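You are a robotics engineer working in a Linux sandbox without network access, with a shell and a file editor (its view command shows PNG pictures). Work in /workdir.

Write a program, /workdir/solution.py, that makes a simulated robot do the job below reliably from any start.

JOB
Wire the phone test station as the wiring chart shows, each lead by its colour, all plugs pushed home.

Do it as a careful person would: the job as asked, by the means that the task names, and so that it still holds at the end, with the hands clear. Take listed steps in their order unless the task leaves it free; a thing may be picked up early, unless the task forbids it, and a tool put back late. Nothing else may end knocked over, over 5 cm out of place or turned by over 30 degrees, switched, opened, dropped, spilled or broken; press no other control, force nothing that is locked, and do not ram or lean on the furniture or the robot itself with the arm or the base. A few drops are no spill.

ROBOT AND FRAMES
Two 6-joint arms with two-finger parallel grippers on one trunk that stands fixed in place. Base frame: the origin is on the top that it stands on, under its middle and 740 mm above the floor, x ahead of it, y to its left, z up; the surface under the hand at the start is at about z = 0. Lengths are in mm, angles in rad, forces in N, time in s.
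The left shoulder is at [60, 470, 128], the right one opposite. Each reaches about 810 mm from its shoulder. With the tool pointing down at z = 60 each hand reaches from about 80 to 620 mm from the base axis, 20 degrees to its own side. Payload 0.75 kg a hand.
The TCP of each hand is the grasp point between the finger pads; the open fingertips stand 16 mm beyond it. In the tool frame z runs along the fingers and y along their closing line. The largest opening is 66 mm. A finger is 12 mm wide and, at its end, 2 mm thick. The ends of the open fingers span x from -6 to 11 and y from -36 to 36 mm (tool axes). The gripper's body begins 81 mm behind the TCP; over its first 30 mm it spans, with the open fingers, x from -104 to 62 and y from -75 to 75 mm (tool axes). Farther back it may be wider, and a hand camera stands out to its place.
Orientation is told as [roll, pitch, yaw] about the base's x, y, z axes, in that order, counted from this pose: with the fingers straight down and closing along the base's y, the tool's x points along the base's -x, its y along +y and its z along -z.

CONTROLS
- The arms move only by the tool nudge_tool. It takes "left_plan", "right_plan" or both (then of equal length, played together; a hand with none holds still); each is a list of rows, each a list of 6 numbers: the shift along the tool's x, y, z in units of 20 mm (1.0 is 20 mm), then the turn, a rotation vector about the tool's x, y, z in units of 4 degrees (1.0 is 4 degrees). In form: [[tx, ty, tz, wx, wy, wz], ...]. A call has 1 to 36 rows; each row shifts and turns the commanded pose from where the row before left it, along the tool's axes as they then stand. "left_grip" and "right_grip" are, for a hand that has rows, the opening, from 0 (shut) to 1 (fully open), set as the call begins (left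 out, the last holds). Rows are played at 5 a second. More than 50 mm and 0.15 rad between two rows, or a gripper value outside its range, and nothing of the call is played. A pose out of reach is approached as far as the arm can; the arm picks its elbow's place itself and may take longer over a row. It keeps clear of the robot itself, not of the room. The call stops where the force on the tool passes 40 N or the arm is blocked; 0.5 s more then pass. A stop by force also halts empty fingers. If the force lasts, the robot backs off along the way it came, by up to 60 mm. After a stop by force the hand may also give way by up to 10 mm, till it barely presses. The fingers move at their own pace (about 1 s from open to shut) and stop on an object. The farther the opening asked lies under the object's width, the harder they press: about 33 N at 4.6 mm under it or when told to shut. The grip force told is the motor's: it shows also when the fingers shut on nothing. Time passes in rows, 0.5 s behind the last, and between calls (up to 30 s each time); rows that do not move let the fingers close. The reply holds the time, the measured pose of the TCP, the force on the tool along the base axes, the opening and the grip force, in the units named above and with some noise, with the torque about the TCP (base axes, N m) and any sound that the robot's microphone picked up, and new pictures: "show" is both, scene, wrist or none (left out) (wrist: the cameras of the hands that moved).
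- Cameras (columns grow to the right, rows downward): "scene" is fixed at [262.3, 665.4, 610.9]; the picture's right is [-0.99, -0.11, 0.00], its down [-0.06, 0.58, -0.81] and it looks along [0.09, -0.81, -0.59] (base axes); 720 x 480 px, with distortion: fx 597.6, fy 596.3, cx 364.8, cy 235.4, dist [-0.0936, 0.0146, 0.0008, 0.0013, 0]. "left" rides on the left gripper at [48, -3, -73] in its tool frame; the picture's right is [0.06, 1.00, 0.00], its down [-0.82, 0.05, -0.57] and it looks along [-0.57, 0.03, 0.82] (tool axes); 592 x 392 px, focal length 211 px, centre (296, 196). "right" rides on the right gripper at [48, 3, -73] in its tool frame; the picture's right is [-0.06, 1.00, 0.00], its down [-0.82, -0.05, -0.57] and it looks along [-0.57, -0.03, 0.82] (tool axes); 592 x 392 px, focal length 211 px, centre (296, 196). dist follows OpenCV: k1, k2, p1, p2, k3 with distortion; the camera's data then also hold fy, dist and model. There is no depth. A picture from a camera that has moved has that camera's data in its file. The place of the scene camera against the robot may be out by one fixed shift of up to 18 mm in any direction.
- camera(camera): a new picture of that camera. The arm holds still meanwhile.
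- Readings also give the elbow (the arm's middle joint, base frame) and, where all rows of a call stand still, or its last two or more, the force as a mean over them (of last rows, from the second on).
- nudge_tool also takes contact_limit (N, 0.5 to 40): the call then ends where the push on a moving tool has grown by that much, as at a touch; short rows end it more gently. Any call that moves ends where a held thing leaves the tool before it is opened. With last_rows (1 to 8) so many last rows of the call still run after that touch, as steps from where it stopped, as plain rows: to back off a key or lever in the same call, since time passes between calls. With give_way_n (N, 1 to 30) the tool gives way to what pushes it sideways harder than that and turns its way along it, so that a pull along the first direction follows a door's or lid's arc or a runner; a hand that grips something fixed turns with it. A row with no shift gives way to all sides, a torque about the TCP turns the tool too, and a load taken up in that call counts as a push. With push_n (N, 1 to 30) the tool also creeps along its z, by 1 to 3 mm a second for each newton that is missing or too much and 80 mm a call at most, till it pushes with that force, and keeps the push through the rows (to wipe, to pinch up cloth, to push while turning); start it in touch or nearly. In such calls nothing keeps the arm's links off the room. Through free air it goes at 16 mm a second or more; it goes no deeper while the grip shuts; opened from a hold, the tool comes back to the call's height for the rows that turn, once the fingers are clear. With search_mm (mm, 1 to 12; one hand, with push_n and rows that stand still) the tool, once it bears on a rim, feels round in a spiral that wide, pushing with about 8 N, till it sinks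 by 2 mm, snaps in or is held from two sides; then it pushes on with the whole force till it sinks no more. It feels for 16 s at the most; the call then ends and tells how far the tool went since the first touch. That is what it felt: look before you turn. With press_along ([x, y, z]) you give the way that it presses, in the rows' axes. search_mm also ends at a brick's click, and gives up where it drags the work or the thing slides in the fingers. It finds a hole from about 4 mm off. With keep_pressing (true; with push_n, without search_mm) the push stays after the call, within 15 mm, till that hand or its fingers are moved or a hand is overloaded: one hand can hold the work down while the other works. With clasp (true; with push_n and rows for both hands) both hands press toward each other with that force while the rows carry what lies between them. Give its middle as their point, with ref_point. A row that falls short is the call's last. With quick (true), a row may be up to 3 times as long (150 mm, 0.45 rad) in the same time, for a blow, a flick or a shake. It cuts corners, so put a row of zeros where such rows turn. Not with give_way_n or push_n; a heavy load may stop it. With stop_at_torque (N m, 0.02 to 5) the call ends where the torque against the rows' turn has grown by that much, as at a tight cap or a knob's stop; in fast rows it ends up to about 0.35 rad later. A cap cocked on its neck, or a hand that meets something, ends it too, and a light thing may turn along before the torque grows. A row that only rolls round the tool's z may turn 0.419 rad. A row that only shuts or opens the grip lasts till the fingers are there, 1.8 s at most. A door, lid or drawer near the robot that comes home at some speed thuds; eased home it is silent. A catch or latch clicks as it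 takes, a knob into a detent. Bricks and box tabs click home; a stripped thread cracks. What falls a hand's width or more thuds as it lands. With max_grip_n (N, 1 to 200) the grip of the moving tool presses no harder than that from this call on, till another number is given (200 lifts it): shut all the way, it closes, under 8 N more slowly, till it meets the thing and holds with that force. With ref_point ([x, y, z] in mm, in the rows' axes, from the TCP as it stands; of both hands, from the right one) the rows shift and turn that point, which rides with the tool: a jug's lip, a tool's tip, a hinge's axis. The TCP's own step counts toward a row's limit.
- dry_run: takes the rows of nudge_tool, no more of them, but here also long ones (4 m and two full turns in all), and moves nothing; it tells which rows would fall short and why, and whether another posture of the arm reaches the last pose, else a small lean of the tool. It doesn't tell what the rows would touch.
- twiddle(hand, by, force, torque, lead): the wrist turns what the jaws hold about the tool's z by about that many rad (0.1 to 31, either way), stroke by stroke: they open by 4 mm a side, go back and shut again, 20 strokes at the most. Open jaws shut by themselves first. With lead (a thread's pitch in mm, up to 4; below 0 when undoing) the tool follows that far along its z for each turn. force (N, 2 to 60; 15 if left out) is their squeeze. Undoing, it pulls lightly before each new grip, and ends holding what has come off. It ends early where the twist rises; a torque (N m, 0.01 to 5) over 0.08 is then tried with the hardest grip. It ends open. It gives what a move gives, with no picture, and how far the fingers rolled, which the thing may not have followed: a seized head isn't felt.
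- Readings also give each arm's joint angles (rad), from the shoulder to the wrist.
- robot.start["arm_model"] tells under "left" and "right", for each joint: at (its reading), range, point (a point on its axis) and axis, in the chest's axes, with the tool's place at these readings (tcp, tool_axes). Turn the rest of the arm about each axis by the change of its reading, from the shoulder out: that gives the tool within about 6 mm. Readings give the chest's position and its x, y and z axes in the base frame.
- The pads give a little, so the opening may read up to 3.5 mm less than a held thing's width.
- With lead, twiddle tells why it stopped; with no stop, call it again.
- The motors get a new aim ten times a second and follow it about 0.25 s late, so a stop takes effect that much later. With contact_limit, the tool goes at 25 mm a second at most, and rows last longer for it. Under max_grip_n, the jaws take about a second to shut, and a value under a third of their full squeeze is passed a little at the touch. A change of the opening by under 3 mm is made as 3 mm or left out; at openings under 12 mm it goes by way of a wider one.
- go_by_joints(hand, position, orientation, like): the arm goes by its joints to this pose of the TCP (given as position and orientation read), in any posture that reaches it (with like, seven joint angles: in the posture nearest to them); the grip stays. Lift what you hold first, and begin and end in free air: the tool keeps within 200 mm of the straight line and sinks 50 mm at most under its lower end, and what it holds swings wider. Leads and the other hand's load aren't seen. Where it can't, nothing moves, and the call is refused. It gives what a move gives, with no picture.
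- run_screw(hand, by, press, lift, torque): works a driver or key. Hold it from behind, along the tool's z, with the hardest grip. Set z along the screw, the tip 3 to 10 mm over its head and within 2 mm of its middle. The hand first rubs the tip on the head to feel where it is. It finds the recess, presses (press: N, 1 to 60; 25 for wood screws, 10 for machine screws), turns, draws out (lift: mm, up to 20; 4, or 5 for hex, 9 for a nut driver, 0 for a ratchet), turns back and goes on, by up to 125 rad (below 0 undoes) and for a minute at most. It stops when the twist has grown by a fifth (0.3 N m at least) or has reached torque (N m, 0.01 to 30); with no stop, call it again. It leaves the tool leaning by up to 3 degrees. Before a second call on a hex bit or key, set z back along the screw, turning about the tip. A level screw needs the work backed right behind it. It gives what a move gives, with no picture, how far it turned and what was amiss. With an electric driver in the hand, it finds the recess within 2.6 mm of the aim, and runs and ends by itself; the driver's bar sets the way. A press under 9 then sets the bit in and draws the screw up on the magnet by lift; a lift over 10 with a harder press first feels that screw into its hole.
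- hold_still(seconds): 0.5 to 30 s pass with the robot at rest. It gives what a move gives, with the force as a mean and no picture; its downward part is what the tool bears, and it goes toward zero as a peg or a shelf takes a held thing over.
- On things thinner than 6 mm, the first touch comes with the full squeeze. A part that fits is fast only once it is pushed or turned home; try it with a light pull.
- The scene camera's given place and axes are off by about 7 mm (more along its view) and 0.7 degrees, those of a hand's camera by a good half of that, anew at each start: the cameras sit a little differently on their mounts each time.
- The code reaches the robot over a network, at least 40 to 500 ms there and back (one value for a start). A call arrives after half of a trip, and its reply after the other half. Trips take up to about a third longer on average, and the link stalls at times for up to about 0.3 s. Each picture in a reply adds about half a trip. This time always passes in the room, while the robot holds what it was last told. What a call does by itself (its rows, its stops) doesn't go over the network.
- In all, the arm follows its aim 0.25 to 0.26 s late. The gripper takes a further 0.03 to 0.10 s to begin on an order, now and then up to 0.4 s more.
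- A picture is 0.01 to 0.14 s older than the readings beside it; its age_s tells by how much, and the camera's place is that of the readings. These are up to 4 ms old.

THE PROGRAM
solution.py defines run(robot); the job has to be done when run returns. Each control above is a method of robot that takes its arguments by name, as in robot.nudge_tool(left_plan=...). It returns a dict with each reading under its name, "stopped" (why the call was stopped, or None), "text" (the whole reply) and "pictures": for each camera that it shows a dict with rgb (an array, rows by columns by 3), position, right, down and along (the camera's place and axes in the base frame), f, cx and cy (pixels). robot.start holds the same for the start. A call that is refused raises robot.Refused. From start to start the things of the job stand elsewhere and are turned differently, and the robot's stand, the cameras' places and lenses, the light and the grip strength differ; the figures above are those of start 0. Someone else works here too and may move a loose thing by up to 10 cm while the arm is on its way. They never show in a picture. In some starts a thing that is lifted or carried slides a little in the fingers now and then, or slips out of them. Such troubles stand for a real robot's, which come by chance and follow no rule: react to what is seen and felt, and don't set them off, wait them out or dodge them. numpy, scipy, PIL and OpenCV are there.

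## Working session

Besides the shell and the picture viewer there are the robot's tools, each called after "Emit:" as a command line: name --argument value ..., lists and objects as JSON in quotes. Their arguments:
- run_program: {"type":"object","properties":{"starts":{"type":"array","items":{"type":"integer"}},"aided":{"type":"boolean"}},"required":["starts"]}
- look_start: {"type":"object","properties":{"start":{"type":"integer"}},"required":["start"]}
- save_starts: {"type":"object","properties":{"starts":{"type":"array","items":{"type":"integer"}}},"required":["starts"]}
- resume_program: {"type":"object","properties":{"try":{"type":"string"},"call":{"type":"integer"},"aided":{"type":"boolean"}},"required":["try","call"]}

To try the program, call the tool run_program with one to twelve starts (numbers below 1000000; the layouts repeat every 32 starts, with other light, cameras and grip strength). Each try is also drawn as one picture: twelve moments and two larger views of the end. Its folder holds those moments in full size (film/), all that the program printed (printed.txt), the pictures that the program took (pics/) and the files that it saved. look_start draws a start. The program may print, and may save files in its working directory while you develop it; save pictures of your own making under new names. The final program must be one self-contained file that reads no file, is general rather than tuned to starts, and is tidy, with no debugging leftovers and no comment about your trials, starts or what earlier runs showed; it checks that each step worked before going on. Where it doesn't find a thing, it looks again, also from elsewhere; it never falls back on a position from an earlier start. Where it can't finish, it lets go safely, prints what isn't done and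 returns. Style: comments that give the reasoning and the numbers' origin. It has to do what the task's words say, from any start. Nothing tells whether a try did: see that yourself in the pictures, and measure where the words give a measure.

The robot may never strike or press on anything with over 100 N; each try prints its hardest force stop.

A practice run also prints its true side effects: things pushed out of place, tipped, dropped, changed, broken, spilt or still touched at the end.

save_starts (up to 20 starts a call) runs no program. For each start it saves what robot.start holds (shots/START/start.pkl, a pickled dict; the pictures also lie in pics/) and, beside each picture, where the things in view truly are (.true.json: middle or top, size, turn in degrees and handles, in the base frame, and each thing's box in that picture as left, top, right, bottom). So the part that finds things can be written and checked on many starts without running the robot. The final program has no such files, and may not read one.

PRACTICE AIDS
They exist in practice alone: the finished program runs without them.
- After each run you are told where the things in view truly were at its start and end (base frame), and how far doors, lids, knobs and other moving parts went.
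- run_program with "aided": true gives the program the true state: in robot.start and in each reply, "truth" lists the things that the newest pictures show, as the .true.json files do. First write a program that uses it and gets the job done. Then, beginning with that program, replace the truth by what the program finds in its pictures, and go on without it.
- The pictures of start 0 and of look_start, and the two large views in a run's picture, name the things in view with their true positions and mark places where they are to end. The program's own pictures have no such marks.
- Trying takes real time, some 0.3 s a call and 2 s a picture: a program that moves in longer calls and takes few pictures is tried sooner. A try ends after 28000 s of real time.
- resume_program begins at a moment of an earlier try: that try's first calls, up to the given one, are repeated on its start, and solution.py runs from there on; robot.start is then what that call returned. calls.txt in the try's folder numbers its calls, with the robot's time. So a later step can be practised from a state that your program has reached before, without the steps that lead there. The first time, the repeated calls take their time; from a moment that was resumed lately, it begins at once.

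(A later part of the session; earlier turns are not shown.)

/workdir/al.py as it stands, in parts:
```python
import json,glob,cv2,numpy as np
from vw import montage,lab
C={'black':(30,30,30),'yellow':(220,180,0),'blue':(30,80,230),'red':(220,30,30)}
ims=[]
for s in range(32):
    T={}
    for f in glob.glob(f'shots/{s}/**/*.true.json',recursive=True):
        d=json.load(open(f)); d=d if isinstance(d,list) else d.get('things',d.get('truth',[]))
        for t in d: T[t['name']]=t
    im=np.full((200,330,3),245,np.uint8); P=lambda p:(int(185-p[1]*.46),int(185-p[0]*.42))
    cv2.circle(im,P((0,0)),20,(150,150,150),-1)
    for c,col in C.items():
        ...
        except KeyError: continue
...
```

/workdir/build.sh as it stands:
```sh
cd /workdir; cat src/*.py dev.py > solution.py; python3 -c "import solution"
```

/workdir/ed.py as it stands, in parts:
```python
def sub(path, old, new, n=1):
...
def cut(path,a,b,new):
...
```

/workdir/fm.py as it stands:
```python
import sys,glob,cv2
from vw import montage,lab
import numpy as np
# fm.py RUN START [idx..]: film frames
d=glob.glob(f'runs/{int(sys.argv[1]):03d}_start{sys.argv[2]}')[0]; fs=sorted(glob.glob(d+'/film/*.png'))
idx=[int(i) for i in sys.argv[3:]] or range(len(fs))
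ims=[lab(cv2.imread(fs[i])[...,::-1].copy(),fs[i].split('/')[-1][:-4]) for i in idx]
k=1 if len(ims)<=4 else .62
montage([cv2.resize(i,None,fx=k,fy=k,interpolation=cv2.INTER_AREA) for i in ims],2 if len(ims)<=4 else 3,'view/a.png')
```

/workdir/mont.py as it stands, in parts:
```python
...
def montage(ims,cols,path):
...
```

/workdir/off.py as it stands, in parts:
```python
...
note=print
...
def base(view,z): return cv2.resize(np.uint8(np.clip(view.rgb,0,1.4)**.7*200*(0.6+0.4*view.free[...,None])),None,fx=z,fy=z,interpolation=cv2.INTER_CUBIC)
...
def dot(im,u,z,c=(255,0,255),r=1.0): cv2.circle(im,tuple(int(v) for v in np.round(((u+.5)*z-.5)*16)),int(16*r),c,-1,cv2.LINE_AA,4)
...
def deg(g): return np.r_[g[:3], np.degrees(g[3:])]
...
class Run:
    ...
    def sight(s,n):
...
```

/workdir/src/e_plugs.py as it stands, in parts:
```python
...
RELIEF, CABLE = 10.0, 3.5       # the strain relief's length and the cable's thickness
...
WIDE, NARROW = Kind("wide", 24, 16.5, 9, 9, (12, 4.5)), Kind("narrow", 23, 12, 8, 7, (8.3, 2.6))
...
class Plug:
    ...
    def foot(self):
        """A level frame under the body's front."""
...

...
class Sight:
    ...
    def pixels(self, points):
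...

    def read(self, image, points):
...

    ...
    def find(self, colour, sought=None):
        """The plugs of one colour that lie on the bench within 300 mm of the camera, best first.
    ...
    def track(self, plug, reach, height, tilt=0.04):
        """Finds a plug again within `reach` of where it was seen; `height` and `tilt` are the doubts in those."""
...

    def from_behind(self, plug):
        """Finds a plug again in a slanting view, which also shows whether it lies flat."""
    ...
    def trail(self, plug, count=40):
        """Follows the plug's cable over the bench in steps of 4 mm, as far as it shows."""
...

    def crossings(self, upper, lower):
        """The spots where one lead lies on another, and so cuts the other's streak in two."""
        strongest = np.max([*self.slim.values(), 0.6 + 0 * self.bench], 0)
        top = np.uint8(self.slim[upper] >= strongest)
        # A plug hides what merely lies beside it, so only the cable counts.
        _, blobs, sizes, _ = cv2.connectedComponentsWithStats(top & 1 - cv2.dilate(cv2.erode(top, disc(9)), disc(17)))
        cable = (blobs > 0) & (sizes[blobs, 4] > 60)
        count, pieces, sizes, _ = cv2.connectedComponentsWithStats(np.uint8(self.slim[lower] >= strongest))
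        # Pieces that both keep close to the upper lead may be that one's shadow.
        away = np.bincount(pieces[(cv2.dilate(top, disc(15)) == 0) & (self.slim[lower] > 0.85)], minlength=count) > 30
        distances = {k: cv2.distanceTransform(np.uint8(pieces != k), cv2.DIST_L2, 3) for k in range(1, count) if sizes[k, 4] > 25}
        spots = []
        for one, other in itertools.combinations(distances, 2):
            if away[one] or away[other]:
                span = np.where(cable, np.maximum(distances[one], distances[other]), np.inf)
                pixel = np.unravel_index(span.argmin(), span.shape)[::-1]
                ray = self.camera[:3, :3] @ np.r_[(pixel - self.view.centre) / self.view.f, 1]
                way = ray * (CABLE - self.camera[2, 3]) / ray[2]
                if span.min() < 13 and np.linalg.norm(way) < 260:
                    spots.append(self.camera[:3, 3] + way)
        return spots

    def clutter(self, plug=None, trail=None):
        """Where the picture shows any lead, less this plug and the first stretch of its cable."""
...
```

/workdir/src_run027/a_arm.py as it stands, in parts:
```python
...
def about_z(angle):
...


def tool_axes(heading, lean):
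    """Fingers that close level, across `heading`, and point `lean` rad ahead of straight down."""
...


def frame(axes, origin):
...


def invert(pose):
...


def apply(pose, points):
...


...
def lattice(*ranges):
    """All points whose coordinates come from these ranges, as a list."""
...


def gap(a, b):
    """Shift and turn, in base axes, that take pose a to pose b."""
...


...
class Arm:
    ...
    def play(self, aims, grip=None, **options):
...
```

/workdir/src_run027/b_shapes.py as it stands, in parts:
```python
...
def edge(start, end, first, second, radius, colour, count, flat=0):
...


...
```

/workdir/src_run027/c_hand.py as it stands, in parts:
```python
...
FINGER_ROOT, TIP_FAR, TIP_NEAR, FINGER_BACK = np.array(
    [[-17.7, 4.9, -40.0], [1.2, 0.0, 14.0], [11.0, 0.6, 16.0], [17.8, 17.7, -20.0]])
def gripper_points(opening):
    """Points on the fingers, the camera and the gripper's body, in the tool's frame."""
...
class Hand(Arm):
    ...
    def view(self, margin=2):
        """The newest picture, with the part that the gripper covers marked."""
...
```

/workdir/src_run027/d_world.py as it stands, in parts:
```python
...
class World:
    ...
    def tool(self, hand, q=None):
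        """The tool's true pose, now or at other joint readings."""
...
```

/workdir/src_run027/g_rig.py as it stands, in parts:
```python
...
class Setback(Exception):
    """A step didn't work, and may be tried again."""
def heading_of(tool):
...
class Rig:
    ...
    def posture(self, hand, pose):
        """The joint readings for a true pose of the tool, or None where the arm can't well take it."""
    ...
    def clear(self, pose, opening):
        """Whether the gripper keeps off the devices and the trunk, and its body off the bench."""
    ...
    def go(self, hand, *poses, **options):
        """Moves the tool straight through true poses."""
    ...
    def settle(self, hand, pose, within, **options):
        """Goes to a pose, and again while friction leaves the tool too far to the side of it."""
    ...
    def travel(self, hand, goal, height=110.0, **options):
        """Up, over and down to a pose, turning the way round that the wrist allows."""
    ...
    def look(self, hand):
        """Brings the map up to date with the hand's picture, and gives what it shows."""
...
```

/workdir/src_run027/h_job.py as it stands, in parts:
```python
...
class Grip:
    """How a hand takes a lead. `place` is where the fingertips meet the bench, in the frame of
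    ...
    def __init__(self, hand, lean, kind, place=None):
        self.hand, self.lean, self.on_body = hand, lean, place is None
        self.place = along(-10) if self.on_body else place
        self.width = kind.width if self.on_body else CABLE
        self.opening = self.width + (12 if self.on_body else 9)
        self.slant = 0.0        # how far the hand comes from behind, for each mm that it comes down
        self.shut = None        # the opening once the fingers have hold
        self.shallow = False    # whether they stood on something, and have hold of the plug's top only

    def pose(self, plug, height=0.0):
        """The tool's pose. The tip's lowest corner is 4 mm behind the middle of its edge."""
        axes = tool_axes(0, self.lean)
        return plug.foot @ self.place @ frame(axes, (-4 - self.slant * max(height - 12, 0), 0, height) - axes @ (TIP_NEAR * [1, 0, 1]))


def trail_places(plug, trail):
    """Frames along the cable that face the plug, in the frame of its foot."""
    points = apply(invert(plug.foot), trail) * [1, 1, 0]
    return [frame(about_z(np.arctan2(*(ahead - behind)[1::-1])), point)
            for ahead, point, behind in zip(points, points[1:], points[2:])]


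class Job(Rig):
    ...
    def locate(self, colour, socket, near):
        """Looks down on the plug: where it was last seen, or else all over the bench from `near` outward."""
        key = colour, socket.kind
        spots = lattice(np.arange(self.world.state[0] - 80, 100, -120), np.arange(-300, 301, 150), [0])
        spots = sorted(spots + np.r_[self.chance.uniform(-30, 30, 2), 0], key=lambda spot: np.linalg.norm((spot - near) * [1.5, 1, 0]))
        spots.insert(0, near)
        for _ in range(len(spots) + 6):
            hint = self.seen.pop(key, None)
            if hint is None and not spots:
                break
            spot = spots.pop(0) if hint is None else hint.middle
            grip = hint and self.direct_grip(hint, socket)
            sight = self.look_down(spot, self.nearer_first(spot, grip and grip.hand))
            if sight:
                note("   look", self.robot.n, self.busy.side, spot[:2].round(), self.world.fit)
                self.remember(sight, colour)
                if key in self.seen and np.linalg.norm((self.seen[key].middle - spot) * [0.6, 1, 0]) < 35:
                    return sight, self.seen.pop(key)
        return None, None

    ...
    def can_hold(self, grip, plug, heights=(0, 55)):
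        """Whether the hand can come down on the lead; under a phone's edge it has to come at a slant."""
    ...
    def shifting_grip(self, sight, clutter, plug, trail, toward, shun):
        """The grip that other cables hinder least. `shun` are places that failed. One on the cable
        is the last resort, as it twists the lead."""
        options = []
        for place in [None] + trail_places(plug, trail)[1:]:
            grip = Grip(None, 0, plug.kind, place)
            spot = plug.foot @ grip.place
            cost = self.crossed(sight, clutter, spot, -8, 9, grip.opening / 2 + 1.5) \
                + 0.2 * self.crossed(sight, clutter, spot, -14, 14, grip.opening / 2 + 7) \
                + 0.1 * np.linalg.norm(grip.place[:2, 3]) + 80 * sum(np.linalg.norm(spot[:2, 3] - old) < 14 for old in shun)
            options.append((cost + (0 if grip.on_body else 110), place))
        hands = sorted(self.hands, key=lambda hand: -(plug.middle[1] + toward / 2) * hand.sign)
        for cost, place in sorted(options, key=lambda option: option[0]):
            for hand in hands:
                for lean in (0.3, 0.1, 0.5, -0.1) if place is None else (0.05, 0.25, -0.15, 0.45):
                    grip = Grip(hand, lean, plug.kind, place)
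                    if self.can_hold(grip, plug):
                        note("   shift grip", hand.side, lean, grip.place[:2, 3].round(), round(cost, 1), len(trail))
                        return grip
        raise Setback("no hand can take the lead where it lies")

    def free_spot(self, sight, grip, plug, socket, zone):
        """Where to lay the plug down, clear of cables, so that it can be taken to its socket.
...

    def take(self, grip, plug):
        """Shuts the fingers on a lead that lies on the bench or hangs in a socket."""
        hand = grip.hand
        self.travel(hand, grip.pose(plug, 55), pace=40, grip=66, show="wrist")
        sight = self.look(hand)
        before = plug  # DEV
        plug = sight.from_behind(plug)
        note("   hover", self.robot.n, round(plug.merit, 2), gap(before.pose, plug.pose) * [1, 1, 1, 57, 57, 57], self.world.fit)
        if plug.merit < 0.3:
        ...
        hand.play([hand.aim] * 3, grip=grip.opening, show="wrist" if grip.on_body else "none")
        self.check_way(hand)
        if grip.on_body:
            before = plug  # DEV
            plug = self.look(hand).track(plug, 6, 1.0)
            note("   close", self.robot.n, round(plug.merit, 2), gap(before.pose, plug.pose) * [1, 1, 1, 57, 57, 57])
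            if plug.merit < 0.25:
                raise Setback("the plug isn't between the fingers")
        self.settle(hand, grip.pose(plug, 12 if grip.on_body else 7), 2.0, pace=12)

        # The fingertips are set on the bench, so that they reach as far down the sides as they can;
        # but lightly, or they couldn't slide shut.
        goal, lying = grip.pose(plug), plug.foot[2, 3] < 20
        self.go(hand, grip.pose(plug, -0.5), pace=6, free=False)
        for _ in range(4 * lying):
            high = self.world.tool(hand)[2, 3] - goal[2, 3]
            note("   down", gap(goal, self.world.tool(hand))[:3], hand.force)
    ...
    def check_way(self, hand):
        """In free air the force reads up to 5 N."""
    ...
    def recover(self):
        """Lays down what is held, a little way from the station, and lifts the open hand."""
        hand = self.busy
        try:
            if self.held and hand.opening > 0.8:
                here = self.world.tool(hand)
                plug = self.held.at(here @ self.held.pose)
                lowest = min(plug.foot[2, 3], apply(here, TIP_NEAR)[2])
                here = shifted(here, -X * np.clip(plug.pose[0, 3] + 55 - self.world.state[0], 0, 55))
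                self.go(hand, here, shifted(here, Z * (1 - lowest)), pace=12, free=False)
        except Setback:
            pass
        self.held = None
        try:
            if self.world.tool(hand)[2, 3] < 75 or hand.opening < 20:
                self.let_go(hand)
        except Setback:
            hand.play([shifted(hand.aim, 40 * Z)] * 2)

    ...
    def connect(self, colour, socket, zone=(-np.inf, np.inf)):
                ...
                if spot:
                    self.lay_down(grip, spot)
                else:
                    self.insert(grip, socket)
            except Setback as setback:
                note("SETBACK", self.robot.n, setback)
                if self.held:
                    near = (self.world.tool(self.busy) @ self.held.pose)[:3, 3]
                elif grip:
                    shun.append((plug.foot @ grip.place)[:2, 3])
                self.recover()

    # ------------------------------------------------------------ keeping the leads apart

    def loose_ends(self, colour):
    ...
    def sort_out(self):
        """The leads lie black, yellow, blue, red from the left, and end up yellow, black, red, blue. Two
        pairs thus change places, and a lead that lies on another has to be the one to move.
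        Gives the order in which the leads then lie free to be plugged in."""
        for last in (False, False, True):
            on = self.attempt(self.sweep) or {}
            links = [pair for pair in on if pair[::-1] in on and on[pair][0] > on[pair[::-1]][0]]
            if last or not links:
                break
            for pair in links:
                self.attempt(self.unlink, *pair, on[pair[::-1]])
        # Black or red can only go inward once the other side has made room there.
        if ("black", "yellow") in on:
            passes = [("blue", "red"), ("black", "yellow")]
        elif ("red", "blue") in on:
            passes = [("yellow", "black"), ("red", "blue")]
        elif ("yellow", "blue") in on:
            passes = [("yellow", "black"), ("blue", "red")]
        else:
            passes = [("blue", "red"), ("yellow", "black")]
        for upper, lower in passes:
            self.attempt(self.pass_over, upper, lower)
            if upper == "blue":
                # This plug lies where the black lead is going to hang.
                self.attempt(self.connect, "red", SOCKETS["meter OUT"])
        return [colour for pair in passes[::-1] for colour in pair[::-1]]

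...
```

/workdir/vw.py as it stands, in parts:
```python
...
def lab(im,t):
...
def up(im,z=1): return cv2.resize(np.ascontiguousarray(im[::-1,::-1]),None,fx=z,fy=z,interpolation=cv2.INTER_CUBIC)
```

```bash
cd /workdir; python3 sm.py 027 12 22; python3 al.py; python3 fm.py 027 22 >/dev/null; cp view/a.png view/b.png; python3 al.py
```

```text
== 12 | S yellow/black black/yellow shift| 31 Y>READER c0 UNLINK| S | PASS blue red -325| 58 B>IN c0 P shift| 77 B>POWER c0 +| 103 R>OUT c0 +| PASS yellow black 240| 138 Y>READER c0 P shift| 156 Y>battery c0 P shift| 216 K>pink c0 shift w8.0 !227 the arm can't get there| 231 K>pink c0 shift w8.0 !240 the arm can't get there| 244 K>pink c8 shift w8.0| 265 K>pink c0 +| 292 K>PHONE c170 w16.8| 306 K>PHONE c0 +| 358 Y>READER c122| 372 Y>READER c0 +| 398 Y>battery c0 +| 429 R>green c165 - +| 468 B>IN c0 +| I 497 PHONE 0.35 -0.6 0| I 498 PHONE 0.43 -0.4 -1| I 499 PHONE 0.14 8.7 0| I 503 OUT 0.0 10.0 -12| I 504 OUT 0.0 10.0 -12| I 505 OUT 0.0 10.0 -12| 509 R>OUT c18 +| I 536 PHONE 0.43 -0.2 1| I 537 PHONE 0.41 -0.2 0| I 538 PHONE 0.18 -0.7 1
== 22 | S yellow/blue yellow/black| PASS yellow black 368| 32 Y>READER c0 P shift| 50 Y>battery c0 P shift| PASS blue red -233| 79 B>IN c0 P shift-CABLE w0.0 !88 the fingers are 0.0 mm apart on| 91 B>IN c0 P shift-CABLE !92 the plug isn't where it was| 95 B>IN c0 P shift-CABLE !96 the plug isn't where it was| 99 B>IN c0 P shift-CABLE w0.0 !108 the fingers are 0.0 mm apart on| 111 B>IN c0 P shift-CABLE !112 the plug isn't where it was| 115 B>IN c0 P shift-CABLE w0.0 !122 the fingers are 0.0 mm apart on| 125 B>IN c0 P shift-CABLE !126 the plug isn't where it was| 129 B>IN c0 P shift-CABLE !130 the plug isn't where it was| 133 B>POWER c0 P shift| 159 R>OUT c0 +| 181 R>green c0 shift| 196 R>green c0 -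 +| 268 K>pink c0 +| 295 K>PHONE c190 - +| 331 Y>battery c0 shift-CABLE w0.0 !341 the fingers are 0.0 mm apart on| 344 Y>battery c26 shift-CABLE w0.0 !353 the fingers are 0.0 mm apart on| 356 Y>battery c35 shift-CABLE !358 the plug isn't where it was| 361 Y>battery c34 shift-CABLE !363 the plug isn't where it was| 366 Y>battery c47 shift-CABLE w0.0 !375 the fingers are 0.0 mm apart on| 378 Y>battery c53 shift-CABLE !382 something is in the fingers' way| 385 Y>battery c78 shift-CABLE !390 something is in the fingers' way| 393 Y>battery c51 shift-CABLE w2.4| 409 Y>READER c0 shift| 424 Y>READER c2 +| 477 B>IN c0 !477 no hand can take the lead where| 478 B>IN c6 !478 no hand can take the lead where| 479 B>IN c2 !479 no hand can take the lead where| 480 B>IN c4 !480 no hand can take the lead where| 481 B>IN c6 !481 no hand can take the lead where| 482 B>IN c3 !482 no hand can take the lead where| 483 B>IN c3 !483 no hand can take the lead where| 484 B>IN c4 !484 no hand can take the lead where| 485 Y>battery c0 +| 544 B>IN c1 !544 no hand can take the lead where| 545 B>IN c5 !545 no hand can take the lead where| 546 B>IN c3 !546 no hand can take the lead where| 547 B>IN c4 !547 no hand can take the lead where| 548 B>IN c4 !548 no hand can take the lead where| 549 B>IN c2 !549 no hand can take the lead where| 550 B>IN c3 !550 no hand can take the lead where| 551 B>IN c3 !551 no hand can take the lead where| 567 B>IN c3 !567 no hand can take the lead where| 568 B>IN c4 !568 no hand can take the lead where| 569 B>IN c4 !569 no hand can take the lead where| 570 B>IN c3 !570 no hand can take the lead where| 571 B>IN c5 !571 no hand can take the lead where| 572 B>IN c1 !572 no hand can take the lead where| 573 B>IN c6 !573 no hand can take the lead where| 574 B>IN c2 !574 no hand can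 take the lead where| 599 B>IN c6 !599 no hand can take the lead where| 600 B>IN c2 !600 no hand can take the lead where| 601 B>IN c4 !601 no hand can take the lead where| 602 B>IN c3 !602 no hand can take the lead where| 603 B>IN c3 !603 no hand can take the lead where| 604 B>IN c4 !604 no hand can take the lead where| 605 B>IN c3 !605 no hand can take the lead where| 606 B>IN c3 !606 no hand can take the lead where
```

View /workdir/view/a.png

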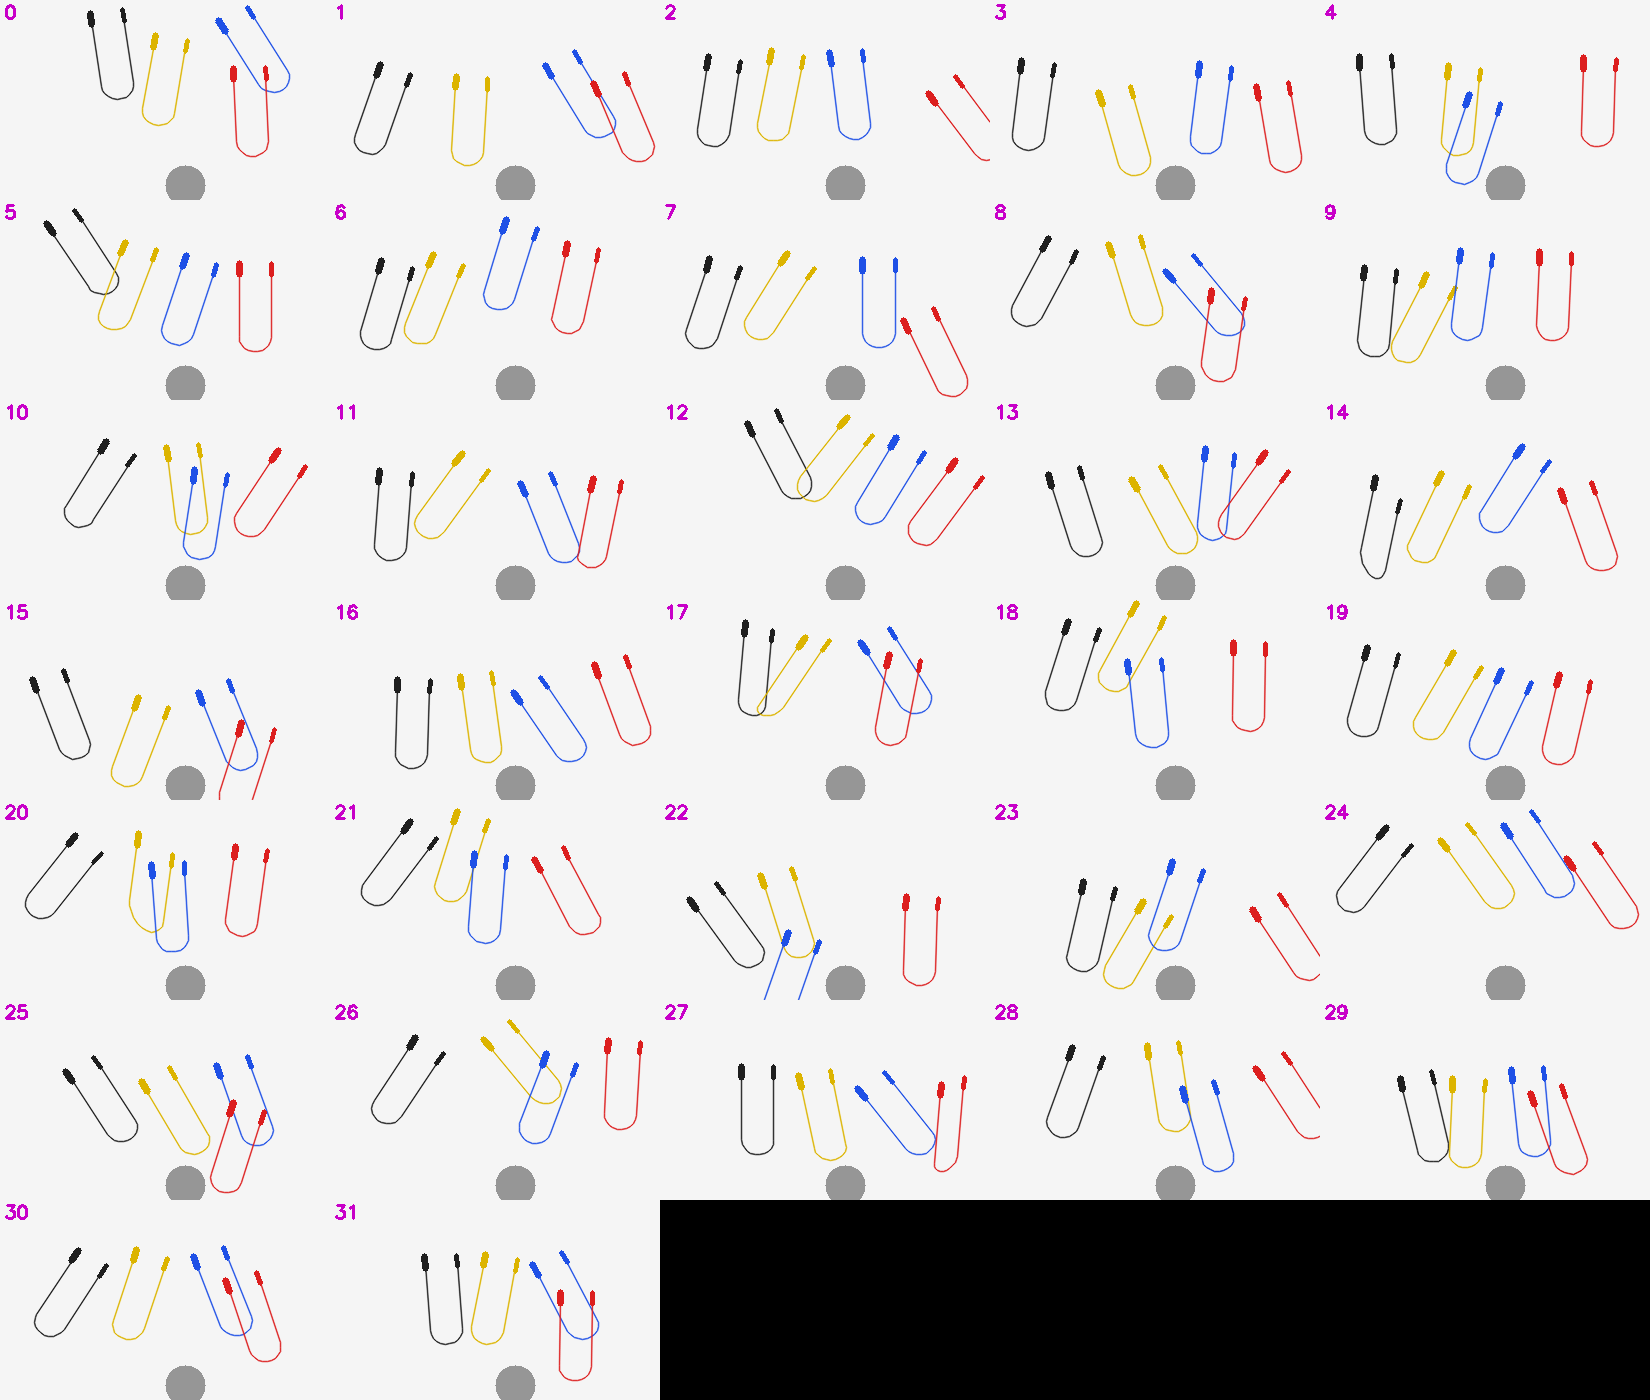

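View /workdir/view/b.png

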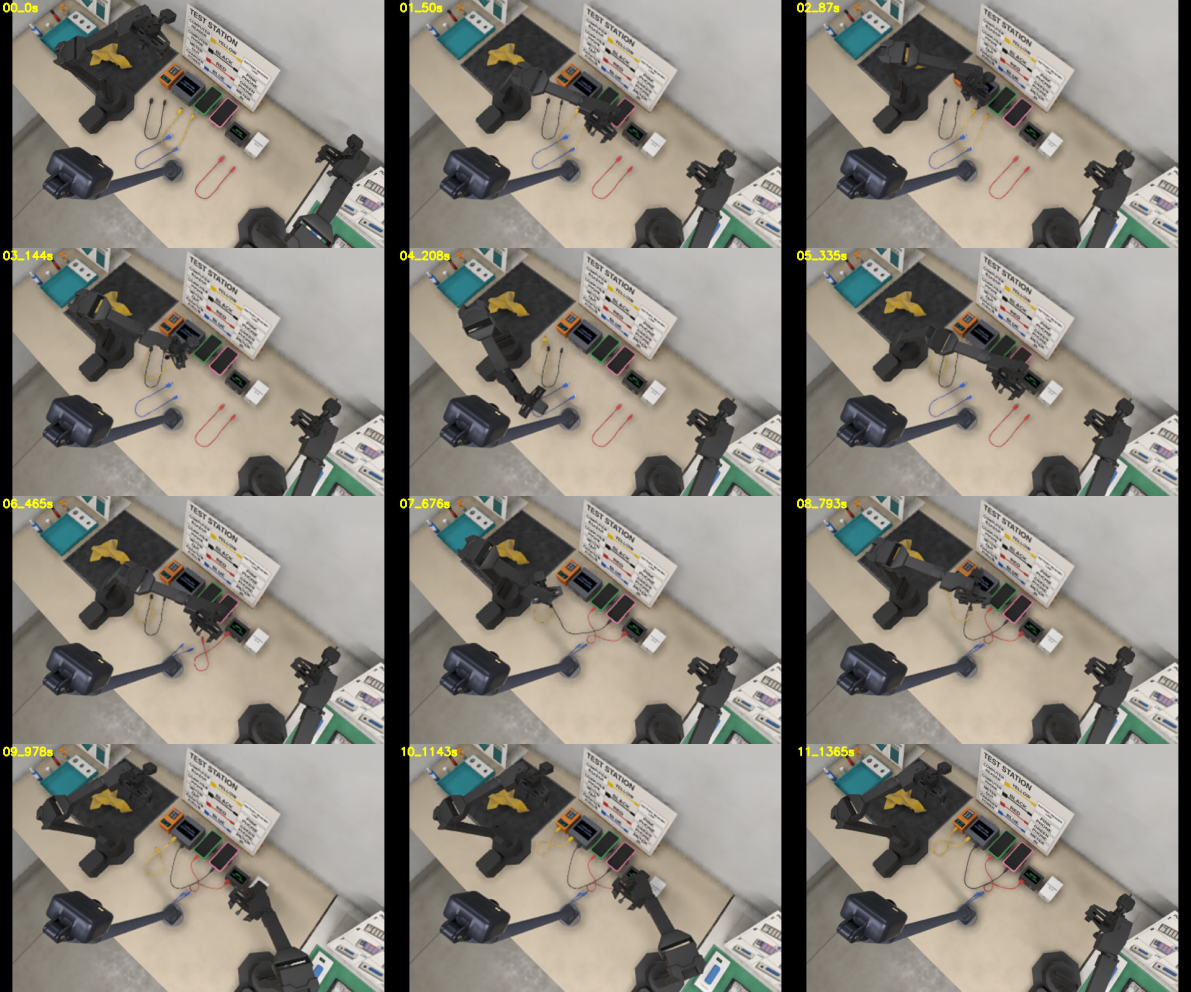

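```bash
cd /workdir; grep -n -A16 "^79 blue" runs/027_start22/notes.txt | cut -c1-170; grep -A14 "^331 yellow" runs/027_start22/notes.txt | cut -c1-170; cat show.py pl.py | head -40; python3 show.py 027 22 79,80,83,84,331,332,353,356 f
```

```text
81:79 blue meter IN [85. 66.] -17 merit 0.83 crossed 0 None PARK [ -inf -233.]
82-   shift grip left 0.45 [-142.   20.] 124.3 41
83-   spot [ 171. -257.] -46
84-   pull 66
85-   hover 80 0.6 [-9.7 11.2  2.1 54.6  5.  -4.7] (0, 0)
86-   down [ 1.1 -0.4 -0.5] [-0.2 -0.4  0.5]
87-   down [ 1.2  0.4 -1.4] [ 0.2 -0.2  0.9]
88-   down [ 1.3  0.5 -1.6] [ 0.1 -0.3  0.8]
89-   shut 88 0.0 [ 1.7 -0.3 -1.8] [-0.1 -0.3  0.9]
90-SETBACK 88 the fingers are 0.0 mm apart on a thing 3.5 mm wide
91-   look 91 left [85. 66.] (3, 3)
92-      saw blue narrow [85. 66.] -17 0.81
93-91 blue meter IN [85. 66.] -17 merit 0.81 crossed 0 None PARK [ -inf -233.]
94-   shift grip left 0.45 [-148.   36.] 125.2 41
95-   spot [ 171. -257.] -46
96-   pull 48
97-   hover 92 0.0 [2.8 2.3 0.  0.  0.  0. ] (0, 0)
331 yellow battery reader LINK [282. 277.] 79 merit 0.74 crossed 0 None 
   shift grip left 0.05 [-134.    8.] 123.8 41
   spot [167. 342.] 46
   pull 148
   hover 333 0.87 [ -0.4  -2.5   2.5 -28.4 -14.2   2.8] (128, 162)
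   down [-0.7  0.1 -0.3] [0.6 0.2 1.1]
   down [-0.7  0.4 -1.1] [ 0.3 -0.1  1.3]
   down [-0.9  0.3 -3. ] [0.  0.2 0.9]
   shut 341 0.0 [-0.9  0.4 -3.2] [-0.1  0.   1.1]
SETBACK 341 the fingers are 0.0 mm apart on a thing 3.5 mm wide
   look 344 left [282. 277.] (97, 129)
      saw yellow narrow [283. 282.] 74 0.78
      saw yellow wide [217. 364.] 70 0.97
344 yellow battery reader LINK [283. 282.] 74 merit 0.78 crossed 26 None 
   shift grip left 0.05 [-145.   11.] 124.6 41
import sys
from off import *
def sheet(run,start,idx,box=None,z=1.0,cols=4,path='view/a.png',gamma=0.7):
    L=log(run,start); ims=[]
    for i in idx:
        if i>=len(L) or not L[i][2].get('pictures'): continue
        im=up(pic(L,i)['rgb'])
        if box: im=im[box[1]:box[3],box[0]:box[2]]
        im=np.uint8((im/255.)**gamma*255)
        ims.append(lab(cv2.resize(im,None,fx=z,fy=z,interpolation=cv2.INTER_CUBIC if z>1 else cv2.INTER_AREA),i))
    montage(ims,cols,path)
if __name__=='__main__':
    a=sys.argv; idx=[]
    for w in a[3].split(','):
        idx+=list(range(int(w.split('-')[0]),int(w.split('-')[1])+1)) if '-' in w else [int(w)]
    if len(a)>4 and a[4]=='c': sheet(int(a[1]),int(a[2]),idx,(216,130,376,290),2.0,4)
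    elif len(a)>4 and a[4]=='f': sheet(int(a[1]),int(a[2]),idx,None,1.0,2)
    else: sheet(int(a[1]),int(a[2]),idx,None,0.7,3)
import sys
from off import *
# pl.py RUN START x y idxlist [half]: top-down crops about a bench point from the listed pictures
def top(S,x,y,half=60,g=0.4,z=4):
    st=np.arange(-half,half,g); pts=np.stack(np.meshgrid(x-st,y-st,[z],indexing='ij'),-1)[:,:,0]
    return np.uint8(np.clip(S.read(S.view.rgb,pts),0,1.4)**.7*200)
if __name__=='__main__':
    a=sys.argv; R=Run(int(a[1]),int(a[2])); x,y=float(a[3]),float(a[4]); idx=[]
    for w in a[5].split(','): idx+=list(range(int(w.split('-')[0]),int(w.split('-')[1])+1)) if '-' in w else [int(w)]
    half=float(a[6]) if len(a)>6 else 60; ims=[]
    for n in idx:
        if n in R.S and R.L[n][2].get('pictures'):
            J,H,S=R.sight(n); u=S.pixels(np.array([[x,y,4.]])); d=apply(S.into,(x,y,4))[2]
            if d<20 or not S.view.sees(u)[0]: continue
            r=int(half*S.view.f/d); im=np.pad(base(S.view,1),((400,400),(400,400),(0,0))); u=np.int32(u[0])+400; r=min(r,390)
            ims.append(lab(up(cv2.resize(im[u[1]-r:u[1]+r,u[0]-r:u[0]+r],(300,300),interpolation=cv2.INTER_CUBIC)),n))
    montage(ims,4,'view/a.png')
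```

View /workdir/view/a.png

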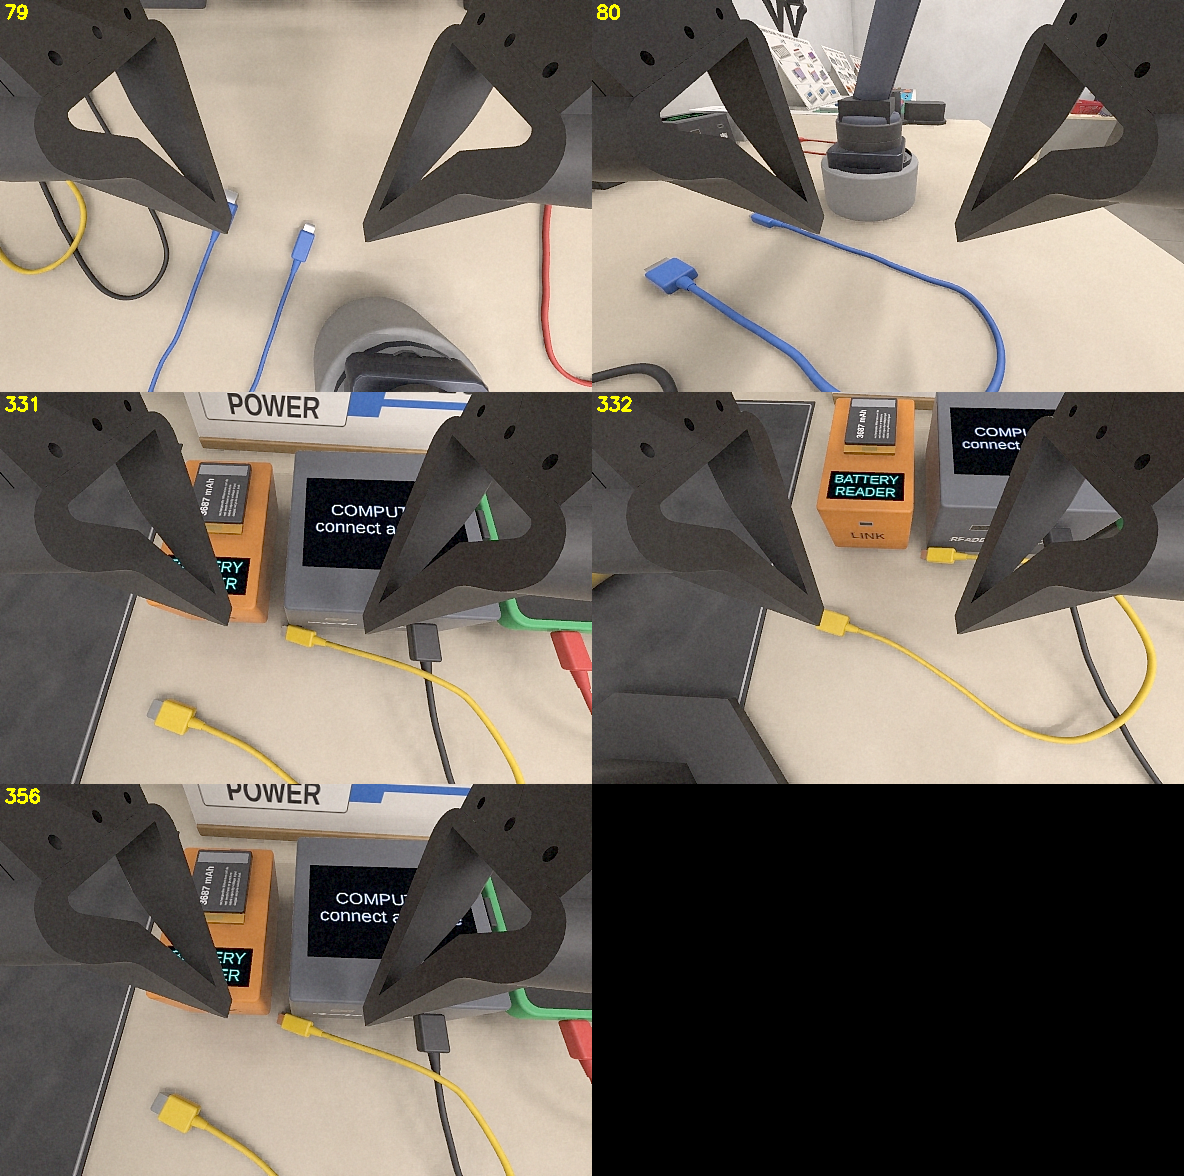

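```bash
cd /workdir; sed -n 246,256p src/h_job.py; cat ed.py; cat off.py | head -60; cat src/d_world.py | sed -n 1,60p
```

```text
        # The opening tells a plug, even one that is tilted or on its side, from a cable, and from a plug with one beside it.
        low, high = (plug.kind.height - 2, plug.kind.width + 1.5) if grip.on_body else (0.8, CABLE + 0.6)
        if hand.halted or not low < hand.opening < high:
            raise Setback(f"the fingers are {hand.opening} mm apart on a thing {grip.width} mm wide")
        grip.shut = hand.opening
        # The pads centre the plug between them. Along them, it sits as far off as the hand has ended.
        ahead, _, high = plug.foot[:3, :3].T @ gap(goal, self.world.tool(hand))[:3]
        seat = frame(turn(Y * plug.pitch), (-ahead, 0, plug.pose[2, 3] - plug.foot[2, 3] - (max(high, 0) if lying else high)))
        self.held = plug.at(invert(goal) @ plug.foot @ seat)
        grip.shallow = high > 3.5

def sub(path, old, new, n=1):
    s=open(path).read(); assert s.count(old)==n,(path,old,s.count(old)); open(path,'w').write(s.replace(old,new))
def cut(path,a,b,new):
    s=open(path).read(); assert s.count(a)==1,(a,s.count(a)); i=s.index(a); j=s.index(b,i) if b else len(s); open(path,'w').write(s[:i]+new+s[j:])
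a,b,c,d,e,f,g,h=['src/'+x+'.py' for x in 'a_arm b_shapes c_hand d_world e_plugs f_sockets g_rig h_job'.split()]
import glob
exec(''.join(open(f).read() for f in sorted(glob.glob('/workdir/src/[a-y]_*.py'))))
from vw import log,pic,up,lab,crop,montage,load
import time
note=print
np.set_printoptions(suppress=True,precision=2,linewidth=220)
class Fake:
    def __init__(s,o): s.start=o
def dec(o):
    o=dict(o);o['pictures']={c:{**p,'rgb':cv2.imdecode(p['rgb'],1)} for c,p in o['pictures'].items()};return o
def base(view,z): return cv2.resize(np.uint8(np.clip(view.rgb,0,1.4)**.7*200*(0.6+0.4*view.free[...,None])),None,fx=z,fy=z,interpolation=cv2.INTER_CUBIC)
def draw(W,hand,view,z=2,im=None):
    im=base(view,z);p=W.match(view,W.camera(hand),W.devices(),2)[0]
    for u in view.project(apply(invert(W.camera(hand))@W.station,p)): dot(im,u,z)
    return im
def dot(im,u,z,c=(255,0,255),r=1.0): cv2.circle(im,tuple(int(v) for v in np.round(((u+.5)*z-.5)*16)),int(16*r),c,-1,cv2.LINE_AA,4)
class Replay:
    """plays a logged run back to the program, whatever it asks for"""
    Refused=RuntimeError
    def __init__(s,L): s.L=L;s.n=0;s.start=dec(L[0][2])
    def __getattr__(s,name):
        def f(**k):
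            s.n+=1
            if s.n>=len(s.L): raise StopIteration
            assert s.L[s.n][0]==name,(s.n,name,s.L[s.n][0])
            o=s.L[s.n][2]
            return dec(o) if o.get('pictures') else o
        return f
def deg(g): return np.r_[g[:3], np.degrees(g[3:])]
import pickle
exec('def _restore'+open('/workdir/dev.py').read().split('def _restore')[1].split('def _getattr')[0])
def states(run,start):
    out={}
    with open(glob.glob(f'/workdir/runs/{run:03d}_start{start}')[0]+'/states.pk','rb') as f:
        while True:
            try: n,s=pickle.load(f); out[n]=s
            except EOFError: return out
class Run:
    def __init__(s,run,start): s.L=log(run,start); s.S=states(run,start)
    def job(s,n):
        R=Fake(None); R.n=n; o=s.L[n][2]; return _restore(R,s.S[n],dec(o) if o.get('pictures') else o)
    def sight(s,n):
        J=s.job(n); H=[h for h in J.hands if h.side in s.L[n][2]['pictures']][0]
        return J,H,Sight(H.view(),J.world.camera(H),J.world.devices())
def outl(im,S,plug,z,c=(255,0,255)):
    for u in plug.outline(S.view,S.into@plug.pose)[1]: dot(im,u,z,c)
def grey(a,z): return cv2.resize(np.uint8(np.clip(a,0,1)*255)[...,None].repeat(3,2),None,fx=z,fy=z,interpolation=cv2.INTER_NEAREST)


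# ---------------------------------------------------------------- the map

class World:
    """Where the station stands and how far each hand truly is from its readings.

    One Kalman filter holds both. Its state: the station's x, y and heading, then for each arm
    six joint offsets and a rest of shift and turn that changes as the arm moves.
    """

    OFFSETS = np.radians([0.7, 0.7, 0.7, 3.0, 3.0, 3.0])
    REST = np.r_[3.0, 3.0, 3.0, np.radians([0.7, 0.7, 0.7])]

    def __init__(self, hands):
        self.first = {hand.side: 3 + 12 * k for k, hand in enumerate(hands)}
        self.state = np.r_[400.0, np.zeros(26)]
        self.spread = np.diag(np.r_[150.0, 150.0, 0.2, np.tile(np.r_[self.OFFSETS, self.REST], 2)] ** 2)
        self.last = {hand.side: hand.pose for hand in hands}

    @property
    def station(self):
        return frame(about_z(self.state[2]), (*self.state[:2], 0))

    def devices(self):
        return {name: self.station @ shifted(np.eye(4), Y * device.place) for name, device in DEVICES.items()}

    def tool(self, hand, q=None):
        """The tool's true pose, now or at other joint readings."""
        errors = self.state[self.first[hand.side]:][:12]
        return moved(hand.forward((hand.q if q is None else q) + errors[:6])[0], errors[6:])

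    def camera(self, hand):
        return self.tool(hand) @ hand.mount

    def reading(self, hand, pose, q):
        """The joint readings near q at which the tool truly has this pose, or None."""
        errors = self.state[self.first[hand.side]:][:12]
        q = hand.inverse(moved(pose, -errors[6:]), q + errors[:6])
        return None if q is None else q - errors[:6]

    def catch_up(self, hand):
        """The farther the arm has gone, the less is known about the rest of its error."""
        step = gap(self.last[hand.side], hand.pose)
        self.last[hand.side] = hand.pose
        doubt = 1 - np.exp(-(np.linalg.norm(step[:3]) + 200 * np.linalg.norm(step[3:]) + 3) / 400)
        rest = self.first[hand.side] + 6 + np.arange(6)
        keep = np.ones(len(self.state))
        keep[rest] = np.sqrt(1 - doubt)
        self.state = self.state * keep
        self.spread = self.spread * np.outer(keep, keep)
        self.spread[rest, rest] += doubt * self.REST ** 2

    def match(self, view, camera, poses, reach):
        """The devices' visible edge points (in the station's frame), where the picture has an
        edge near each, its normal, and whether there was one."""
        parts = []
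        for name, pose in poses.items():
            rows, points, pixels, normals = view.outline(DEVICES[name].edges, invert(camera) @ pose)
            clear = view.sees(pixels)
```

```bash
cd /workdir; cat > e1.py <<'EOF'
from ed import *
cut(h,'''        self.opening = self.width + (12 if self.on_body else 9)''','''        self.slant = 0.0''','''        self.opening = self.width + 12
''')
cut(h,'''        """The tool's pose. The tip's lowest corner is 4 mm behind''','''

def trail_places''','''        """The tool's pose with the fingertips this high over the plug's foot."""
        axes = tool_axes(0, self.lean)
        tips = np.array([TIP_NEAR, TIP_FAR]) * [1, 0, 1] @ axes.T
        # The near corner is 4 mm behind the middle of the tip's edge.
        origin = -4 - self.slant * max(height - 12, 0) - tips[0, 0], 0, height - tips[:, 2].min()
        return plug.foot @ self.place @ frame(axes, origin)
''')
sub(h,"for lean in (0.3, 0.1, 0.5, -0.1) if place is None else (0.05, 0.25, -0.15, 0.45):","for lean in (0.3, 0.1, 0.5, -0.1, -0.3, -0.5) if place is None else (0.05, 0.25, -0.15, 0.45):")
cut(h,'''    def take(self, grip, plug):''','''        self.settle(hand, grip.pose(plug, 12 if''','''    def straddle_plug(self, grip, plug):
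        """Brings the open fingers low over a plug's body. Gives the plug as it is seen from there."""
        hand = grip.hand
        before = plug  # DEV
        plug = self.look(hand).from_behind(plug)
        note("   hover", self.robot.n, round(plug.merit, 2), gap(before.pose, plug.pose) * [1, 1, 1, 57, 57, 57], self.world.fit)
        if plug.merit < 0.3:
            raise Setback("the plug isn't where it was")
        if plug.pitch > 0.15:
            # The hand leans less, so that the plug sits in it as a level one would.
            upright = Grip(hand, max(grip.lean - plug.pitch, min(grip.lean, 0)), plug.kind)
            if self.can_hold(upright, plug):
                grip.lean, grip.slant = upright.lean, upright.slant

        # The fingers go down shut and open low, which pushes aside the cables that hang nearby.
        self.go(hand, *[grip.pose(plug, 52)] * 4, grip=2)
        self.go(hand, grip.pose(plug, 17), pace=12)
        self.check_way(hand)
        hand.play([hand.aim] * 3, grip=grip.opening, show="wrist")
        self.check_way(hand)
        before = plug  # DEV
        plug = self.look(hand).track(plug, 6, 1.0)
        note("   close", self.robot.n, round(plug.merit, 2), gap(before.pose, plug.pose) * [1, 1, 1, 57, 57, 57])
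        if plug.merit < 0.25:
            raise Setback("the plug isn't between the fingers")
        return plug

    def straddle_cable(self, grip, plug):
        """Brings the open fingers over the cable. The camera looks along the plane between them,
        so it tells how far aside the cable is, however high that hangs."""
        for height in (45, 30):
            spot = self.look(grip.hand).cable_near(plug.foot @ grip.place, plug.colour)
            if spot is None:
                raise Setback("the cable isn't where it was")
            note("   cable", self.robot.n, gap(plug.foot @ grip.place, spot) * [1, 1, 1, 57, 57, 57])
            grip.place = invert(plug.foot) @ spot
            self.go(grip.hand, *[grip.pose(plug, height)] * 4, grip=grip.opening, show="wrist" if height > 30 else "none")

    def take(self, grip, plug):
        """Shuts the fingers on a lead that lies on the bench or hangs in a socket."""
        hand = grip.hand
        self.travel(hand, grip.pose(plug, 55), pace=40, grip=66, show="wrist")
        if grip.on_body:
            plug = self.straddle_plug(grip, plug)
        else:
            self.straddle_cable(grip, plug)
''')
sub(h,"lowest = min(plug.foot[2, 3], apply(here, TIP_NEAR)[2])","lowest = min(plug.foot[2, 3], *apply(here, [TIP_NEAR, TIP_FAR])[:, 2])")
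sub(e,'''    def crossings(self, upper, lower):''','''    def cable_near(self, spot, colour):
        """A frame on the bench, moved sideways and turned onto the nearest cable of this colour; or None."""
        streak = cv2.GaussianBlur(self.like[colour] * self.view.free, (0, 0), 2)
        line = lattice(np.arange(-12, 12.1, 2), [0], [CABLE / 2])
        ways = lattice(np.arange(-18, 18.1, 0.5), np.linspace(-0.4, 0.4, 9))
        spots = [spot @ frame(about_z(yaw), (0, aside, 0)) for aside, yaw in ways]
        shares = self.read(streak, np.array([apply(one, line) for one in spots])).mean(1)
        best = np.argmax(shares - np.abs(ways) @ (0.01, 0.1))
        return spots[best] if shares[best] > 0.5 else None

    def crossings(self, upper, lower):''')
sub(h,'''        spots = lattice(np.arange(self.world.state[0] - 80, 100, -120), np.arange(-300, 301, 150), [0])
''','''        spots = lattice(np.arange(self.world.state[0] - 80, 60, -120), self.world.state[1] + np.arange(-400, 351, 150), [0])
''')
sub(h,'''                elif grip:
                    shun.append((plug.foot @ grip.place)[:2, 3])
                self.recover()
''','''                elif grip:
                    shun.append((plug.foot @ grip.place)[:2, 3])
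                self.recover()
                if grip is None:
                    return      # work on the other plugs may yet bring this one within reach
''')
sub(h,'''        else:
            passes = [("blue", "red"), ("yellow", "black")]
''','''        elif ("yellow", "black") in on:
            passes = [("blue", "red"), ("yellow", "black")]
        else:
            passes = [("blue", "red"), ("black", "yellow")]
''')
EOF
python3 e1.py; sh build.sh; python3 - <<'EOF'
from off import *
R=Run(27,22)
for n,c in((80,'blue'),(333,'yellow'),(345,'yellow'),(358,'yellow')):
    if not R.L[n][2].get('pictures'): print(n,'none'); continue
    J,H,S=R.sight(n); T=J.world.tool(H)
    spot=frame(about_z(heading_of(T)),(*apply(T,(6,0,15))[:2],0))
    s=S.cable_near(spot,c); print(n,None if s is None else deg(gap(spot,s)))
J,H,S=R.sight(79); p=[p for p in S.find('blue') if p.kind is NARROW][0]; tr=S.trail(p); cl=S.clutter(p,tr)
g=J.shifting_grip(S,cl,p,tr,-233,[]); print(J.free_spot.__name__)
EOF
```

```text
80 None
333 None
345 None
358 None
   shift grip left 0.45 [-142.   20.] 124.3 41
free_spot
```

```bash
cd /workdir; python3 - <<'EOF'
from off import *
R=Run(27,22); ims=[]
for n,c in((80,'blue'),(333,'yellow'),(345,'yellow'),(358,'yellow')):
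    J,H,S=R.sight(n); T=J.world.tool(H)
    spot=frame(about_z(heading_of(T)),(*apply(T,(6,0,15))[:2],0))
    im=base(S.view,1)
    for z in (2,15,30):
      for u in S.pixels(apply(spot,lattice(np.arange(-12,13,4),[0],[z]))): dot(im,u,1)
    ims.append(lab(up(im),n))
montage(ims,2,'view/a.png')
J,H,S=R.sight(79); p=[p for p in S.find('blue') if p.kind is NARROW][0]
for lean in (0.1,-0.1,-0.3,-0.5,-0.6):
    g=Grip(J.hands[0],lean,p.kind)
    for hh in (0,55):
        P=g.pose(p,hh); pts=apply(P,gripper_points(g.opening)); k=np.linalg.norm(pts[:,:2],axis=1).argmin()
        print(lean,hh,J.clear(P,g.opening),J.posture(J.hands[0],P),pts[k],np.linalg.norm(pts[k,:2]).round())
print(J.hands[0].limits)
EOF
```

```text
0.1 0 False None [ 3.07 12.48 91.36] 13.0
0.1 55 False None [  3.07  12.48 146.36] 13.0
-0.1 0 False [1.43 0.38 1.79 0.18 1.   1.1 ] [ 21.59   6.82 101.55] 23.0
-0.1 55 False [1.43 0.29 1.72 0.17 1.16 1.12] [ 21.59   6.82 156.55] 23.0
-0.3 0 False [1.34 0.45 1.71 0.36 1.14 0.93] [ 41.67   0.67 108.66] 42.0
-0.3 55 False [1.34 0.36 1.64 0.34 1.28 0.98] [ 41.67   0.67 163.66] 42.0
-0.5 0 False [1.26 0.54 1.62 0.5  1.29 0.82] [ 62.52  -5.71 112.46] 63.0
-0.5 55 False [1.26 0.45 1.57 0.49 1.42 0.88] [ 62.52  -5.71 167.46] 63.0
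-0.6 0 True [1.23 0.59 1.57 0.56 1.37 0.77] [ 72.97  -8.91 112.68] 74.0
-0.6 55 True [1.23 0.49 1.53 0.55 1.49 0.84] [ 72.97  -8.91 167.68] 74.0
[[-3.05  3.05]
 [-1.82  1.22]
 [ 0.03  3.11]
 [-3.05  3.05]
 [-1.83  2.2 ]
 [-3.05  3.05]]
```

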